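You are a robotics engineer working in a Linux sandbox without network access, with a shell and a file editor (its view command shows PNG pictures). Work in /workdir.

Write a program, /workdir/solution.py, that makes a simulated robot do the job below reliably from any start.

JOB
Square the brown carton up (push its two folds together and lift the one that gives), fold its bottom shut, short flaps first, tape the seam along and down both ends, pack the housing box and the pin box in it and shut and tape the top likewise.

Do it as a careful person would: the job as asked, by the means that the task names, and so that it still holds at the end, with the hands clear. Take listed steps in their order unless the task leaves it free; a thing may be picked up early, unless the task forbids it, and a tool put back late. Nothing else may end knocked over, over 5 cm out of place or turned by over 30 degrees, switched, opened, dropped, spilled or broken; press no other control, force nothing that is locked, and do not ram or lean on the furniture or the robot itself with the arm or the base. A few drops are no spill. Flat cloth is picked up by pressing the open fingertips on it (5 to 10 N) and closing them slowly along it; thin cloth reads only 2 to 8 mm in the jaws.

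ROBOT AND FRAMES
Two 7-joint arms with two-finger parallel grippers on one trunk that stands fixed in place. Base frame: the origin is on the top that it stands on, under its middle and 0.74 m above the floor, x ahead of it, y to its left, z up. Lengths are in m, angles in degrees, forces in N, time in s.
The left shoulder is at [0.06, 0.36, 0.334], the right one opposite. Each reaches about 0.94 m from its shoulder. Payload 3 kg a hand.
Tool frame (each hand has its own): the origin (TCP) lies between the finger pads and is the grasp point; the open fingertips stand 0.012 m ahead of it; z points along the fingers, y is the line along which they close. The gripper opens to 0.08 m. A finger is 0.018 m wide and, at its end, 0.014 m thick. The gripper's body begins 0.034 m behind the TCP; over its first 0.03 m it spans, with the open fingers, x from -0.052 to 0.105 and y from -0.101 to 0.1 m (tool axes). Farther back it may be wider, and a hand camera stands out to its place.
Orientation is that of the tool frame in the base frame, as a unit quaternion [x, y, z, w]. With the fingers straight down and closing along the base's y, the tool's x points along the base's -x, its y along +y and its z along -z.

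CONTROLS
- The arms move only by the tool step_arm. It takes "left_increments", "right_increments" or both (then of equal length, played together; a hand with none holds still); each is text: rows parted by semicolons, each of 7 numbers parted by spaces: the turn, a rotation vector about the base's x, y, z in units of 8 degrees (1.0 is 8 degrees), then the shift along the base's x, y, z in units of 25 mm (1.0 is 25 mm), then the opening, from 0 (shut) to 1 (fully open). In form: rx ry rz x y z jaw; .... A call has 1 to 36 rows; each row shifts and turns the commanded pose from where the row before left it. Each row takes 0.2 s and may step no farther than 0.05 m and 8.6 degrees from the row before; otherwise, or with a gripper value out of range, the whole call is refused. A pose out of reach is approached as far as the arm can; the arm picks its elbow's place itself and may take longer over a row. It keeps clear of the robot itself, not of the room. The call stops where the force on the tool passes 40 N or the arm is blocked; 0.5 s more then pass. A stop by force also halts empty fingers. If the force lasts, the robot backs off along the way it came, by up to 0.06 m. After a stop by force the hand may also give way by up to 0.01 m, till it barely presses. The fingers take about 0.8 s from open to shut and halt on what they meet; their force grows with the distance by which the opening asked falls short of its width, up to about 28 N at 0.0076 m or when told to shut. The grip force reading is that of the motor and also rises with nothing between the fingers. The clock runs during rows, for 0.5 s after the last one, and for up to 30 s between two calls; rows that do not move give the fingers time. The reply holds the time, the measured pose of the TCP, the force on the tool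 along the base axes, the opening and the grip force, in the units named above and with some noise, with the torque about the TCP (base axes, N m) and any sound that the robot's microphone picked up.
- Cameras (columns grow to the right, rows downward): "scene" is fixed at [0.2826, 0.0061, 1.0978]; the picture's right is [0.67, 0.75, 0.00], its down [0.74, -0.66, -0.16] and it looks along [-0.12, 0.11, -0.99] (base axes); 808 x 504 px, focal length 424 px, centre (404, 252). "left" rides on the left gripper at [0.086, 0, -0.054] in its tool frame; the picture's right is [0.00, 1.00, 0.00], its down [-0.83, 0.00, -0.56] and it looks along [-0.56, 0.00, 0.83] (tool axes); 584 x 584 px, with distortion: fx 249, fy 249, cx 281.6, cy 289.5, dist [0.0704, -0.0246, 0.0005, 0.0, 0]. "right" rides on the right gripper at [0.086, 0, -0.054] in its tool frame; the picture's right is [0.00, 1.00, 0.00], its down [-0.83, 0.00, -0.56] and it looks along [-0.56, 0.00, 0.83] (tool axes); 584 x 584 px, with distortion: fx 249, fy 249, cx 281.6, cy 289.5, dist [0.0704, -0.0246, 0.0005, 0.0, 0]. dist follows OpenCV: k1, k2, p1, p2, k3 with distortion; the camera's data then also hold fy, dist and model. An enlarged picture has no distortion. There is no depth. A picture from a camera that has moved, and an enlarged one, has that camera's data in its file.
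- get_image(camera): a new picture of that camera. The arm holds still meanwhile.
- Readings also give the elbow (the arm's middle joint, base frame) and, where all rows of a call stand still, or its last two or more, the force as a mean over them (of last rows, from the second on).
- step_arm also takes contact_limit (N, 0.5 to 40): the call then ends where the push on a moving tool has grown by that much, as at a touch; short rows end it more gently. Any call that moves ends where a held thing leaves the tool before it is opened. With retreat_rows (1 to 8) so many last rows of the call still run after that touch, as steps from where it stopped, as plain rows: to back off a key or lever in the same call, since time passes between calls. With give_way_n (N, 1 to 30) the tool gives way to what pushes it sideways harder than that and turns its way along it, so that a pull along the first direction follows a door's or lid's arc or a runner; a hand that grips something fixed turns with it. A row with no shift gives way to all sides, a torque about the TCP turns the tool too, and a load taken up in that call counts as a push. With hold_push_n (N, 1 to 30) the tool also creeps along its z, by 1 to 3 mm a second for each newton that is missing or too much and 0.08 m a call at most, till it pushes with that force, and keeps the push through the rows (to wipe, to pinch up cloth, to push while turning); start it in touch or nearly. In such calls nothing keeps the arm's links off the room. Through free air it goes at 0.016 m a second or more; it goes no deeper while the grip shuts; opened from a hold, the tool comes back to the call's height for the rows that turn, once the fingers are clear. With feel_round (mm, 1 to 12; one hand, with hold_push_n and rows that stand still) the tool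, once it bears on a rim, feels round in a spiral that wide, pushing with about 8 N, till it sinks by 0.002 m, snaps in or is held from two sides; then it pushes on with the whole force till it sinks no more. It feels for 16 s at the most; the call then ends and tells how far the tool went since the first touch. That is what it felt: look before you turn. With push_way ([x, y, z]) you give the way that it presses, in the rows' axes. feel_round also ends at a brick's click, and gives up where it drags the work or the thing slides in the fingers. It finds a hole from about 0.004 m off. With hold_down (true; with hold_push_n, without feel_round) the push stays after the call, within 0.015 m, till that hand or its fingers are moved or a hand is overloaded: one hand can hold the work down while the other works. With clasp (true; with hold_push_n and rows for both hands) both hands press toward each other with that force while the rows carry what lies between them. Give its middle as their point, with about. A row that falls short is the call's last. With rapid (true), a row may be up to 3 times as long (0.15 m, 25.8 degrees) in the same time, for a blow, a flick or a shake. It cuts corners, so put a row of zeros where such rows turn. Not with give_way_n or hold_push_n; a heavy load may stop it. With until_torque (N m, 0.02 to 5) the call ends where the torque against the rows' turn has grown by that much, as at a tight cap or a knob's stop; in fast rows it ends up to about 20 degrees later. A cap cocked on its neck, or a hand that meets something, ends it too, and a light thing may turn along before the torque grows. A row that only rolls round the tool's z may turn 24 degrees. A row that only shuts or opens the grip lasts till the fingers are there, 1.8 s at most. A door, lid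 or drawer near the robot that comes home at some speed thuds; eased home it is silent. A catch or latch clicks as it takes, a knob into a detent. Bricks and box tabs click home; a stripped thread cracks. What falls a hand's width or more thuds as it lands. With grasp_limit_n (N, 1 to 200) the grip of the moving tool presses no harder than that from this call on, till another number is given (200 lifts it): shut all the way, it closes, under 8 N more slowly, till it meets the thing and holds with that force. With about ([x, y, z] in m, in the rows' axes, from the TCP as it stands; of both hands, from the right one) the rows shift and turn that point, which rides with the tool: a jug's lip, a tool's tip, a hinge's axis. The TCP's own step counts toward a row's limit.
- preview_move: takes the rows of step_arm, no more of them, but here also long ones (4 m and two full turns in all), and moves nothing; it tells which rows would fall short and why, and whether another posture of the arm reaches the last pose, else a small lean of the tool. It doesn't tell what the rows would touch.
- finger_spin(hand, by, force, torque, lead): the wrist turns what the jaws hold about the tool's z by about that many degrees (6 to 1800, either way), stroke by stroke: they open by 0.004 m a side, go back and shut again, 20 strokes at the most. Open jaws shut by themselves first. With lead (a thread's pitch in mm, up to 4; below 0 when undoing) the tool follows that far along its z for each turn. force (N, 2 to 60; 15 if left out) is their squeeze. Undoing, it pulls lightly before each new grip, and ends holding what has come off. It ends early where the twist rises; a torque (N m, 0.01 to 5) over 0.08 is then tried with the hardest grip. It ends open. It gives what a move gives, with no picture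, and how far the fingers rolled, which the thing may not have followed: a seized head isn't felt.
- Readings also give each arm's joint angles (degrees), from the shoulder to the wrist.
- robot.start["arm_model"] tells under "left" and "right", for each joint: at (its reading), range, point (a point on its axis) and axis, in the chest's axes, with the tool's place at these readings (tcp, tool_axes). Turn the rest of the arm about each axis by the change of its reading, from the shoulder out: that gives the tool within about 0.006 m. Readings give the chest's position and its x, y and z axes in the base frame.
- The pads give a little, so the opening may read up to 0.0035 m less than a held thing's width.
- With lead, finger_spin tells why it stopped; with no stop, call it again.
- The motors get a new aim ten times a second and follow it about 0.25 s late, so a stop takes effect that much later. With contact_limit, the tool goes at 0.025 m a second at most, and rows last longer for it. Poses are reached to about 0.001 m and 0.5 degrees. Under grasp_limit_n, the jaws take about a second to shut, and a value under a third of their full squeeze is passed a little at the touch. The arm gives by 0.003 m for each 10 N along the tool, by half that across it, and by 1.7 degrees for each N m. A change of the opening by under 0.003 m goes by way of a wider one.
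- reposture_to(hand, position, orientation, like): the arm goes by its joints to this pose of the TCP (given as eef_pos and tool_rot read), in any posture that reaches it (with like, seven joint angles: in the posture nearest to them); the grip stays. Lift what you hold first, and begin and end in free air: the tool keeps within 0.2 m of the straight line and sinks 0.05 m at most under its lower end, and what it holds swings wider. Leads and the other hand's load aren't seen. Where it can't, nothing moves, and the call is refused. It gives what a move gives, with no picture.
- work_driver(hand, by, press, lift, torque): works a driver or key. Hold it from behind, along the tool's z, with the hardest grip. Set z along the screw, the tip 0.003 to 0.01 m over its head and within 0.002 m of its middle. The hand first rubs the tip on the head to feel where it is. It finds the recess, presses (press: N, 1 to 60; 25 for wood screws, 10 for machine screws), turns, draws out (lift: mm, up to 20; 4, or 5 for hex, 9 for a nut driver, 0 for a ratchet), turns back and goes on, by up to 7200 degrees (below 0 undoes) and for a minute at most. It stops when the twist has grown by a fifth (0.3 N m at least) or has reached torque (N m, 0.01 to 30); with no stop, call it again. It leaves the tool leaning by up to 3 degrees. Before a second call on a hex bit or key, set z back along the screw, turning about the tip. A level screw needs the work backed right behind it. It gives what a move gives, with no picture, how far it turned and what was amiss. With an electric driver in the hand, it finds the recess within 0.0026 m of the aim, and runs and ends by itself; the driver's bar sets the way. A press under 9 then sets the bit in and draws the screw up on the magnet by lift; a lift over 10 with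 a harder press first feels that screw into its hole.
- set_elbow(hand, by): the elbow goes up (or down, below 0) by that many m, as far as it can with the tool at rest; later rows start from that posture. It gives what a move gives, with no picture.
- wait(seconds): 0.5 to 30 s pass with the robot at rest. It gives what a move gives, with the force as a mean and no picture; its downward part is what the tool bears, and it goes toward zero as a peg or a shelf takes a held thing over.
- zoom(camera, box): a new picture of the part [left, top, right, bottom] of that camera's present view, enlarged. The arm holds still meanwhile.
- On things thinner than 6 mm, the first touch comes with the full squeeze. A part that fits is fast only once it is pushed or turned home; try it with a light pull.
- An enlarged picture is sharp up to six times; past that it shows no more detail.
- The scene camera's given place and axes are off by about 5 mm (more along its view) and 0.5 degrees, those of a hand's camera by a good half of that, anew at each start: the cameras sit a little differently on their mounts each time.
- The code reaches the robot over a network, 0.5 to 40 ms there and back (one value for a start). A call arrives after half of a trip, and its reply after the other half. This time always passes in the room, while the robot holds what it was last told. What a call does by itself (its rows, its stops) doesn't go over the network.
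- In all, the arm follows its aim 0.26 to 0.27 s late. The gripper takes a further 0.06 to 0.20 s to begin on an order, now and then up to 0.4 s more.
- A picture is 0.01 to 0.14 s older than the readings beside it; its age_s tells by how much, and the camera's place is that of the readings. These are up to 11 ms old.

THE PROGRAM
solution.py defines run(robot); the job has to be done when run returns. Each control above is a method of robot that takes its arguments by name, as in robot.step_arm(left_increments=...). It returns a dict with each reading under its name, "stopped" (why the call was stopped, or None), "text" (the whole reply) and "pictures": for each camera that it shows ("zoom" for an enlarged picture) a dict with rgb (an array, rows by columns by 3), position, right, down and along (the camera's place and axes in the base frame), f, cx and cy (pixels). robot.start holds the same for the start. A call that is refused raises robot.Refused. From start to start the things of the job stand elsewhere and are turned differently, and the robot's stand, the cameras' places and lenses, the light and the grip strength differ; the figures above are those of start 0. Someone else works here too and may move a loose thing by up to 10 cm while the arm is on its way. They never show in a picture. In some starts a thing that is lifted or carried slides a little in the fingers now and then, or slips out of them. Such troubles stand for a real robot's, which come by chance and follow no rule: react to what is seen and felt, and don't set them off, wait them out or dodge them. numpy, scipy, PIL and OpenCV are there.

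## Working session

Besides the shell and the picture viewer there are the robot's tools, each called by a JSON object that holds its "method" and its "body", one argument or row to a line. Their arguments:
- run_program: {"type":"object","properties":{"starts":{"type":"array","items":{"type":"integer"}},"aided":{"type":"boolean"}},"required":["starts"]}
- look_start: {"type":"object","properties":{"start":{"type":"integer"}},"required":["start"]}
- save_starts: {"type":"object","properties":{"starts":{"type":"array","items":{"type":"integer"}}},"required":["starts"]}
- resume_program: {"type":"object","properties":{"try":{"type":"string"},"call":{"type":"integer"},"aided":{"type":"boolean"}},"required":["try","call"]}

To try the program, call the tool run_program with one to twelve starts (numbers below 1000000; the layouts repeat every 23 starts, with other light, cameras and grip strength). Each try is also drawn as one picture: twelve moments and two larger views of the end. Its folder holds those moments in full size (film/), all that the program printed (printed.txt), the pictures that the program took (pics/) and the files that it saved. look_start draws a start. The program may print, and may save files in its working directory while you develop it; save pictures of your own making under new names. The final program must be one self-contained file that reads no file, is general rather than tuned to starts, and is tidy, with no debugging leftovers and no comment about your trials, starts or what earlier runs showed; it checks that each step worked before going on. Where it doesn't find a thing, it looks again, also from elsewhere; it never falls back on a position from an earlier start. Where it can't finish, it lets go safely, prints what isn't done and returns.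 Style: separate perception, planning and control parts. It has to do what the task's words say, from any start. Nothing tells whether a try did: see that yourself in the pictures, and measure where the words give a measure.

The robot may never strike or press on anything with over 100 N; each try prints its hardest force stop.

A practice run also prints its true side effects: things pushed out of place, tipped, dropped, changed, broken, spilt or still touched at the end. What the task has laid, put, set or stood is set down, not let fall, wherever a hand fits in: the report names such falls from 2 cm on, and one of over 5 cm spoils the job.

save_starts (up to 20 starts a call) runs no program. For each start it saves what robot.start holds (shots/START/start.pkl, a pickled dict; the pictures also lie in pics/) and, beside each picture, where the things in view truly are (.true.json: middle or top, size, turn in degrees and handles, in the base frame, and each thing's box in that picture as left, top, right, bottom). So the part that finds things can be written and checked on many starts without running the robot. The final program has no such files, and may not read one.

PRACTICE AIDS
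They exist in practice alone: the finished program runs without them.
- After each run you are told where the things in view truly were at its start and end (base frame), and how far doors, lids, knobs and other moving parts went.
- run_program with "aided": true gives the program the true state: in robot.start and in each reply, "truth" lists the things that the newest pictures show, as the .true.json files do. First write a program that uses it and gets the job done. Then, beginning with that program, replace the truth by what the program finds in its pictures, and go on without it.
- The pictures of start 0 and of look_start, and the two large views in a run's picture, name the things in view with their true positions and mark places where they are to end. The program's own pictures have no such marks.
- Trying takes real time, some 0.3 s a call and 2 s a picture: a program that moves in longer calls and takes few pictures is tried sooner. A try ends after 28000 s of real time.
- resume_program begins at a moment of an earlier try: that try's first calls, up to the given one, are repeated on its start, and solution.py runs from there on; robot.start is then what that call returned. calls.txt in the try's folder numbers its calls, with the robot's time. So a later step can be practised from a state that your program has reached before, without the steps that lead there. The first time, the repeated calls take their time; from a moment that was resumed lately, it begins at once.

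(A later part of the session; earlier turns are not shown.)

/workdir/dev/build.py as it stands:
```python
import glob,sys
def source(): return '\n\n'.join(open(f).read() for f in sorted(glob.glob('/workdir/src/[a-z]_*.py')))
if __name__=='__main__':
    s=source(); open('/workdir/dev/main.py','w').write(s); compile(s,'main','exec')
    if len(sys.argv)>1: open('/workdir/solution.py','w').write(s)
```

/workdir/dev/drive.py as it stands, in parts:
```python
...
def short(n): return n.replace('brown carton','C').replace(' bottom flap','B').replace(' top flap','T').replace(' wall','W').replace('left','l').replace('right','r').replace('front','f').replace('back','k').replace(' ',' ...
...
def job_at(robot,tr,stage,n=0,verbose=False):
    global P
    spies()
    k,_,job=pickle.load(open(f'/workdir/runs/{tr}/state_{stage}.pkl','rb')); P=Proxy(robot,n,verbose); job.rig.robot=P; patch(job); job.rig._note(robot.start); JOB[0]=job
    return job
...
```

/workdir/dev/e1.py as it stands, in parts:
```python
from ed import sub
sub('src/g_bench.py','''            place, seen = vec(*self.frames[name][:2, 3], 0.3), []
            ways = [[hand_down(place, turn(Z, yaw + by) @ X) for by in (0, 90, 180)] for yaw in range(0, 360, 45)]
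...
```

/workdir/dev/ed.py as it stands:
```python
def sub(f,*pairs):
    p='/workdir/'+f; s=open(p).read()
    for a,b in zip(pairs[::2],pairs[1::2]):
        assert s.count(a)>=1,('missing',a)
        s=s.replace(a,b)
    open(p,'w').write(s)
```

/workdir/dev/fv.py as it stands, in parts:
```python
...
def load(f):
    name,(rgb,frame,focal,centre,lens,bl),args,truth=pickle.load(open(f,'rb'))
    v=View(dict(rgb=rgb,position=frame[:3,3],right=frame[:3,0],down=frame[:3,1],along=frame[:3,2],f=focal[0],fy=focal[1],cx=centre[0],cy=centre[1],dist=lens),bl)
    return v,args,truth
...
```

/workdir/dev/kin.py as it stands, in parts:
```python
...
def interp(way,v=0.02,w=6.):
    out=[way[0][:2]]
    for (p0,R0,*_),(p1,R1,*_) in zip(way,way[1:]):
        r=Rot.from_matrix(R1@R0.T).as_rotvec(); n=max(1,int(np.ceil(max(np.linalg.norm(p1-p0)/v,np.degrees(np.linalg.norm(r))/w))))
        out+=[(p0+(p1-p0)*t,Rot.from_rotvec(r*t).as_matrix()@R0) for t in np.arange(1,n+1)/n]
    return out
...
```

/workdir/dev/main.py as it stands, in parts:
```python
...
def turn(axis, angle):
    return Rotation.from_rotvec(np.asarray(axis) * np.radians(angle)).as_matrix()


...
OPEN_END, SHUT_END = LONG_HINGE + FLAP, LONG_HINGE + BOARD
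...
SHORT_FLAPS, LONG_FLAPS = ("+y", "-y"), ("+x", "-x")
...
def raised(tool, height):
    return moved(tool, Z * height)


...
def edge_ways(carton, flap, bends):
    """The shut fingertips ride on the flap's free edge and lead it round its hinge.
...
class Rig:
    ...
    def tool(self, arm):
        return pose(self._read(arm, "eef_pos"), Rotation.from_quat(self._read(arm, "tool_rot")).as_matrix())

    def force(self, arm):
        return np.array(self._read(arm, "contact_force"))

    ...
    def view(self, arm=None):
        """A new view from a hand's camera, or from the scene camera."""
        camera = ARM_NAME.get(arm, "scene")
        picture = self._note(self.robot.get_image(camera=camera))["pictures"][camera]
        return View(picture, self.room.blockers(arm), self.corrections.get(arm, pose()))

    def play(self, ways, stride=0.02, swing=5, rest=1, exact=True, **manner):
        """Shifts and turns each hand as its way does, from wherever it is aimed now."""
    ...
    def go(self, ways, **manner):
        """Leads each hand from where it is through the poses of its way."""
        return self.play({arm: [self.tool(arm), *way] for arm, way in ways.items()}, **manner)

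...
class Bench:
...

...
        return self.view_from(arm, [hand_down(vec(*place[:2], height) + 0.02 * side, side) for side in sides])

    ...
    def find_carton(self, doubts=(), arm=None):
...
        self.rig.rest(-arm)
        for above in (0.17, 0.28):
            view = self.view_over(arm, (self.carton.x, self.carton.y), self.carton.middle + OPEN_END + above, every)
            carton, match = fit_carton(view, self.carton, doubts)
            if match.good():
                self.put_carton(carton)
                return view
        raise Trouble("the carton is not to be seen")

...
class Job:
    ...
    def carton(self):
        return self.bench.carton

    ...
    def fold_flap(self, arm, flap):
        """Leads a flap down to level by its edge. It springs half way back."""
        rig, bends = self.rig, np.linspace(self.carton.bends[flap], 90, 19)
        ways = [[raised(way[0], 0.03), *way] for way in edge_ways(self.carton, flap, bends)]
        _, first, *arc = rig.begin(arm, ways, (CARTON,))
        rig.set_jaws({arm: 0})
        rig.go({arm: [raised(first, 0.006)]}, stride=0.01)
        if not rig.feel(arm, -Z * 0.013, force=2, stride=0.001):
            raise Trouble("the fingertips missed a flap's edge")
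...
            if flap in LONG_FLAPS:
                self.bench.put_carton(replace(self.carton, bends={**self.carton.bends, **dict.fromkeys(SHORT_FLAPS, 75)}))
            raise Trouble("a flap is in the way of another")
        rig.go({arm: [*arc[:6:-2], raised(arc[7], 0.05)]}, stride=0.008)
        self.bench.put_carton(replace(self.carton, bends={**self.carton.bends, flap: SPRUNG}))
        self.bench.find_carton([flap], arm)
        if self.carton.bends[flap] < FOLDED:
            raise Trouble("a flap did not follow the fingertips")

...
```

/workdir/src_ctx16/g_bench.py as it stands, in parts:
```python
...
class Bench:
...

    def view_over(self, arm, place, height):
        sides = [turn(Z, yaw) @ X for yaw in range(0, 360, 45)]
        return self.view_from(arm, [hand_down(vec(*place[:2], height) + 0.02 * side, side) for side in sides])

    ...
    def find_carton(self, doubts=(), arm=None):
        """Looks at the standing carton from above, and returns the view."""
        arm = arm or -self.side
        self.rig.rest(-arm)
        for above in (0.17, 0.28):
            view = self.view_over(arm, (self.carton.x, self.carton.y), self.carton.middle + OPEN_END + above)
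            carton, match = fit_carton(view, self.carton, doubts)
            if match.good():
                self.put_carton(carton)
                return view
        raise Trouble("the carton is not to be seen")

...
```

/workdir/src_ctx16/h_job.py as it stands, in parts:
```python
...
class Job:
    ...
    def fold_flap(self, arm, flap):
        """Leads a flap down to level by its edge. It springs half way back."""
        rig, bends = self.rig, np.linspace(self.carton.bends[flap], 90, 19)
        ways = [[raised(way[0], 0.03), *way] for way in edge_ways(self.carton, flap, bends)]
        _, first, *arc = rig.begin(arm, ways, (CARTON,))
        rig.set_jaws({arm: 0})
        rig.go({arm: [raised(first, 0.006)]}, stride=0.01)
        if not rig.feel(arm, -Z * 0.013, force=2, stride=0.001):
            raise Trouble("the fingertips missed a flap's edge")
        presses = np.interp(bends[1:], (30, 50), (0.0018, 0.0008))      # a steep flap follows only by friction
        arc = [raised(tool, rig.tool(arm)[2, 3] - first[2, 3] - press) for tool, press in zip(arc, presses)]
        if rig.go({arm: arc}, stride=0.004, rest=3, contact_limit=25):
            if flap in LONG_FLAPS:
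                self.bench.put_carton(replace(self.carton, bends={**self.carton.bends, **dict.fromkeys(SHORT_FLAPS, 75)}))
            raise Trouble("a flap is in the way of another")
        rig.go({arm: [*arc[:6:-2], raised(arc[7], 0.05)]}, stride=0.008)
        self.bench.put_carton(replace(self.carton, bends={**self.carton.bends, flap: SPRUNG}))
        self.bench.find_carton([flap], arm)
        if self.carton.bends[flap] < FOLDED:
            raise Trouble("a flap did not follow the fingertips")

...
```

{"method": "resume_program", "body": {
  "try": "101_start35",
  "call": 209,
  "aided": true
}}

```text
start 35: the program ran to its end; ended at 453 s after 24 calls; force stops 0; side effects: dp carton back bottom is still touched; picture: runs/102_start35/film.png
truly, at the start (base frame, m): housing box middle [0.042, 0.162, 0.015], turned -24.0 degrees; brown carton inside top [0.134, -0.146, 0.089], turned -81.0 degrees; pin box middle [0.218, 0.146, 0.02], turned 116.0 degrees; clipboard middle [0.5, 0.28, 0.009], turned -84.0 degrees; leaflet middle [0.566, -0.134, 0.133], turned -90.0 degrees; brown carton right top flap middle [0.299, -0.328, 0.005], turned to -0.0 degrees (shut 90.0, open 0.0); red tape gun middle [0.255, -0.6, 0.029], turned 34.0 degrees; brown carton back top flap middle [0.297, -0.293, 0.012], turned to 0.0 degrees (shut 90.0, open 0.0); brown carton back wall middle [0.204, -0.307, 0.012], turned to 178.0 degrees (shut 90.0, open 0.0)
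truly, at the end (base frame, m): brown carton middle [0.12, 0.011, 0.136], turned -92.0 degrees; housing box middle [0.25, 0.269, 0.015], turned -180.0 degrees; brown carton back bottom flap middle [0.258, 0.0, 0.211], turned to 56.7 degrees (shut 90.0, open 0.0); brown carton right bottom flap middle [0.206, -0.074, 0.18], turned to 94.3 degrees (shut 90.0, open 0.0); brown carton front bottom flap middle [0.12, 0.011, 0.23], turned to -1.3 degrees (shut 90.0, open 0.0); brown carton right wall middle [0.203, -0.117, 0.136], turned to 87.9 degrees (shut 90.0, open 0.0); brown carton back wall middle [0.294, -0.001, 0.136], turned to 92.1 degrees (shut 90.0, open 0.0); brown carton left bottom flap middle [0.208, 0.084, 0.179], turned to 95.9 degrees (shut 90.0, open 0.0); brown carton front top flap middle [0.12, 0.011, 0.043], turned to -0.3 degrees (shut 90.0, open 0.0); leaflet middle [0.566, -0.134, 0.133], turned -90.0 degrees
truly, parts that move: brown carton right top flap turns from 90 (shut) to 0 (open) degrees: -0 at the start, -0 to -0 on the way, 0 at the end; brown carton back top flap turns from 90 (shut) to 0 (open) degrees: 0 at the start, -2 to 5.7 on the way, 5.4 at the end; brown carton back wall turns from 90 (shut) to 0 (open) degrees: 178 at the start, 45 to 178 on the way, 92.1 at the end; brown carton left top flap turns from 90 (shut) to 0 (open) degrees: 0 at the start, 0 to 1.6 on the way, 1 at the end; brown carton left wall turns from 90 (shut) to 0 (open) degrees: 2 at the start, 2 to 135 on the way, 87.9 at the end; brown carton front top flap turns from 90 (shut) to 0 (open) degrees: 0 at the start, -0.3 to 3.4 on the way, -0.3 at the end; brown carton left bottom flap turns from 90 (shut) to 0 (open) degrees: 0 at the start, 0 to 165.6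 on the way, 95.9 at the end; brown carton front bottom flap turns from 90 (shut) to 0 (open) degrees: 0 at the start, -1.3 to 0.1 on the way, -1.3 at the end
[ 0.2915 -0.0422  0.285 ] [ 0.2913 -0.0422  0.2852]
5 [ 0.0003 -0.0002  0.0019] [0.6 0.3 1.3] [('CkB', 0.2, [0.288, -0.001, 0.23]), ('CkW', 92.3, [0.288, -0.001, 0.137]), ('CfB', -1.3, [0.114, 0.012, 0.23])]
10 [0.0013 0.0004 0.0025] [ 1.5 -0.9  3.3] [('CkB', 3.2, [0.284, -0.001, 0.23]), ('CkW', 92.1, [0.287, -0.001, 0.136]), ('CfB', -1.3, [0.112, 0.012, 0.23])]
15 [0.0004 0.0004 0.0029] [1.5 1.3 6.9] [('CkB', 6.8, [0.279, 0.0, 0.23]), ('CkW', 92.3, [0.284, -0.001, 0.136]), ('CfB', -1.3, [0.11, 0.012, 0.23])]
20 [ 0.0005 -0.0001  0.0044] [2.6 2.  7.5] [('CkB', 10.0, [0.275, -0.001, 0.23]), ('CkW', 92.3, [0.282, -0.001, 0.136]), ('CfB', -1.3, [0.108, 0.011, 0.23])]
25 [ 0.0008 -0.0003  0.0055] [ 2.2  4.1 13.9] [('CkB', 14.4, [0.271, -0.001, 0.229]), ('CkW', 92.3, [0.282, -0.001, 0.137]), ('CfB', -1.3, [0.108, 0.011, 0.23])]
30 [ 0.0013 -0.0001  0.0066] [ 0.9  1.3 13.9] [('CkB', 18.8, [0.268, -0.001, 0.228]), ('CkW', 92.3, [0.282, -0.001, 0.136]), ('CfB', -1.3, [0.108, 0.011, 0.23])]
35 [ 0.0015 -0.0004  0.0057] [-0.5  2.7 13.5] [('CkB', 27.6, [0.268, -0.001, 0.225]), ('CfB', -1.3, [0.114, 0.011, 0.23]), ('CkW', 92.3, [0.288, -0.001, 0.136])]
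40 [ 0.0001 -0.0001  0.0044] [-1.1  1.  10.4] [('CkB', 34.3, [0.265, 0.0, 0.223]), ('CfB', -1.3, [0.115, 0.011, 0.23]), ('CkW', 92.3, [0.289, -0.001, 0.136])]
45 [0.0011 0.0001 0.0042] [-0.8  2.2 10.2] [('CkB', 40.0, [0.264, 0.0, 0.22]), ('CfB', -1.3, [0.117, 0.011, 0.23]), ('CkW', 92.3, [0.291, -0.001, 0.136])]
50 [-0.0001 -0.0003  0.0036] [-1.9  1.6  7.4] [('CkB', 45.7, [0.261, 0.0, 0.217]), ('CfB', -1.3, [0.117, 0.011, 0.23]), ('CkW', 92.3, [0.291, -0.001, 0.136])]
55 [ 0.0014 -0.0005  0.0029] [-1.6  2.3  6.4] [('CkB', 51.5, [0.26, 0.0, 0.214]), ('CfB', -1.3, [0.12, 0.011, 0.23]), ('CkW', 92.3, [0.294, -0.002, 0.136])]
60 [0.0004 0.0004 0.003 ] [-1.3 -1.9  6.4] [('CkB', 56.7, [0.258, 0.0, 0.211]), ('CfB', -1.3, [0.12, 0.011, 0.23]), ('CkW', 92.1, [0.294, -0.001, 0.136])]
```

```bash
cd /workdir; grep -n "keep_boxes_aside" src/h_job.py; python3 - <<'E'
import sys; sys.path.insert(0,'dev')
from ed import sub
sub('src/h_job.py',
'''        presses = np.interp(bends[1:], (30, 50), (0.0018, 0.0008))      # a steep flap follows only by friction
        arc = [raised(tool, rig.tool(arm)[2, 3] - first[2, 3] - press) for tool, press in zip(arc, presses)]
''','''        presses = np.interp(bends, (10, 30, 50), (0.003, 0.0018, 0.0008))      # a steep flap follows only by friction
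        pressed, *arc = [raised(tool, rig.tool(arm)[2, 3] - first[2, 3] - press) for tool, press in zip([first, *arc], presses)]
        rig.go({arm: [pressed]}, stride=0.002)
''',
'''        if rig.go({arm: arc}, stride=0.004, rest=3, contact_limit=25):''','''        if rig.play({arm: [pressed, *arc]}, stride=0.004, rest=3, contact_limit=25):''')
sub('src/g_bench.py',
'''    def view_over(self, arm, place, height):
        sides = [turn(Z, yaw) @ X for yaw in range(0, 360, 45)]''','''    def view_over(self, arm, place, height, every=45):
        sides = [turn(Z, yaw) @ X for yaw in range(0, 360, every)]''',
'''        """Looks at the standing carton from above, and returns the view."""
        arm = arm or -self.side
''','''        """Looks at the standing carton from above, and returns the view. Long flaps in doubt are not viewed edge on."""
        arm, every = arm or -self.side, 180 if set(doubts) & set(LONG_FLAPS) else 45
''',
'''self.carton.middle + OPEN_END + above)''','''self.carton.middle + OPEN_END + above, every)''')
E
python3 dev/build.py; cat > solution.py <<'E'
import sys; sys.path.insert(0,'/workdir/dev'); import drive,pickle
from main import *
def run(robot):
    job=drive.job_at(robot,'101_start35',5,209,verbose=False); rig=job.rig; arm=1
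    name,v,args,_=pickle.load(open('/workdir/runs/101_start35/fit_0204.pkl','rb'))
    c=replace(args[0],x=.201,y=.004,yaw=-1.971,shear=-2.089,bends={'+y':95,'-y':94.7,'+x':-0.098,'-x':-1.24})
    rig.jaws[arm]=0
    bends=np.linspace(c.bends['+x'],90,19)
    first,*arc=min(edge_ways(c,'+x',bends),key=lambda w:np.linalg.norm(w[0][:3,3]-rig.tool(arm)[:3,3]))
    presses = np.interp(bends, (10, 30, 50), (0.003, 0.0018, 0.0008))
    arc = [raised(tool, rig.tool(arm)[2, 3] - first[2, 3] - press) for tool, press in zip([first,*arc], presses)]
    rig.go({arm:arc[:1]},stride=0.002); print(rig.force(arm))
    for i in range(0,12,2):
        rig.play({arm:arc[i:i+3]},stride=0.004,rest=0,contact_limit=25); F=rig.force(arm); p=rig.tool(arm)[:3,3]
        rig.view(arm); T={drive.short(t['name']):t for t in drive.P.truth}
        print(round(bends[i+2]),(p-arc[i+2][:3,3]).round(4),F,[(k,t.get('now'),t.get('centre')[0]) for k,t in T.items() if k in('CkB','CkW')])
E
```

```text
113:    def keep_boxes_aside(self):
192:        self.keep_boxes_aside()
285:        self.keep_boxes_aside()
```

{"method": "resume_program", "body": {
  "try": "101_start35",
  "call": 209,
  "aided": true
}}

```text
start 35: the program ran to its end; ended at 450 s after 13 calls; force stops 0; side effects: dp carton back bottom is still touched; picture: runs/103_start35/film.png
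truly, at the start (base frame, m): housing box middle [0.042, 0.162, 0.015], turned -24.0 degrees; brown carton inside top [0.134, -0.146, 0.089], turned -81.0 degrees; pin box middle [0.218, 0.146, 0.02], turned 116.0 degrees; clipboard middle [0.5, 0.28, 0.009], turned -84.0 degrees; leaflet middle [0.566, -0.134, 0.133], turned -90.0 degrees; brown carton right top flap middle [0.299, -0.328, 0.005], turned to -0.0 degrees (shut 90.0, open 0.0); red tape gun middle [0.255, -0.6, 0.029], turned 34.0 degrees; brown carton back top flap middle [0.297, -0.293, 0.012], turned to 0.0 degrees (shut 90.0, open 0.0); brown carton back wall middle [0.204, -0.307, 0.012], turned to 178.0 degrees (shut 90.0, open 0.0)
truly, at the end (base frame, m): brown carton middle [0.116, 0.013, 0.137], turned -93.0 degrees; housing box middle [0.25, 0.269, 0.015], turned -180.0 degrees; brown carton back bottom flap middle [0.253, 0.0, 0.211], turned to 56.8 degrees (shut 90.0, open 0.0); brown carton right bottom flap middle [0.2, -0.073, 0.18], turned to 94.3 degrees (shut 90.0, open 0.0); brown carton front bottom flap middle [0.115, 0.013, 0.23], turned to -1.3 degrees (shut 90.0, open 0.0); brown carton right wall middle [0.197, -0.116, 0.136], turned to 87.7 degrees (shut 90.0, open 0.0); brown carton back wall middle [0.289, -0.002, 0.136], turned to 92.3 degrees (shut 90.0, open 0.0); brown carton left bottom flap middle [0.205, 0.084, 0.179], turned to 95.9 degrees (shut 90.0, open 0.0); brown carton back top flap middle [0.286, -0.002, 0.043], turned to 4.2 degrees (shut 90.0, open 0.0); brown carton front top flap middle [0.116, 0.013, 0.043], turned to -0.1 degrees (shut 90.0, open 0.0); leaflet middle [0.566, -0.134, 0.133], turned -90.0 degrees
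truly, parts that move: brown carton right top flap turns from 90 (shut) to 0 (open) degrees: -0 at the start, -0 to -0 on the way, -0 at the end; brown carton back top flap turns from 90 (shut) to 0 (open) degrees: 0 at the start, -2.8 to 4.2 on the way, 4.2 at the end; brown carton back wall turns from 90 (shut) to 0 (open) degrees: 178 at the start, 92.1 to 178 on the way, 92.3 at the end; brown carton back bottom flap turns from 90 (shut) to 0 (open) degrees: -0.2 at the start, -0.2 to 56.8 on the way, 56.8 at the end; brown carton right bottom flap turns from 90 (shut) to 0 (open) degrees: 94.3 at the start, 94.3 to 94.3 on the way, 94.3 at the end; brown carton left bottom flap turns from 90 (shut) to 0 (open) degrees: 96 at the start, 95.9 to 96 on the way, 95.9 at the end; brown carton right wall turns from 90 (shut) to 0 (open) degrees: 87.7 at the start, 87.7 to 87.9 on the way, 87.7 at the end; brown carton front bottom flap turns from 90 (shut) to 0 (open) degrees: -1.3 at the start, -1.3 to -1.3 on the way, -1.3 at the end
[0.4 0.8 4.1]
10 [0.0016 0.0002 0.0031] [ 1.8 -0.1  4.7] [('CkB', 6.2, 0.281), ('CkW', 92.1, 0.285)]
20 [ 0.0014 -0.0005  0.0044] [2.1 2.5 9.4] [('CkB', 12.4, 0.271), ('CkW', 92.3, 0.28)]
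30 [ 0.0022 -0.0004  0.0064] [ 1.3  3.  13.2] [('CkB', 19.8, 0.264), ('CkW', 92.3, 0.278)]
40 [ 0.0015 -0.0001  0.0046] [-0.3  1.  10.2] [('CkB', 34.2, 0.26), ('CkW', 92.3, 0.285)]
50 [ 0.0011 -0.0003  0.0042] [-1.1  0.9  7.8] [('CkB', 45.1, 0.256), ('CkW', 92.3, 0.286)]
60 [ 0.0016 -0.0001  0.0026] [-1.8 -0.6  5.8] [('CkB', 56.8, 0.253), ('CkW', 92.3, 0.289)]
```

```bash
cd /workdir; ls; wc -l src/*.py; cat dev/d2.sh
```

```text
dev
pics
runs
shots
solution.py
src
src_ctx10
src_ctx11
src_ctx13
src_ctx14
src_ctx15
src_ctx16
src_ctx8
src_ctx9
start0
view
  252 src/a_base.py
   95 src/b_shapes.py
  301 src/c_see.py
  173 src/d_plan.py
  244 src/e_ways.py
  154 src/f_control.py
  182 src/g_bench.py
  610 src/h_job.py
 2011 total
cd /workdir; python3 dev/build.py; cd dev; export OMP_NUM_THREADS=1 OPENBLAS_NUM_THREADS=1
(python3 dry.py $1 $3 > /tmp/a.txt 2>&1 & python3 dry.py $2 $3 > /tmp/b.txt 2>&1; wait); cat /tmp/a.txt /tmp/b.txt
```

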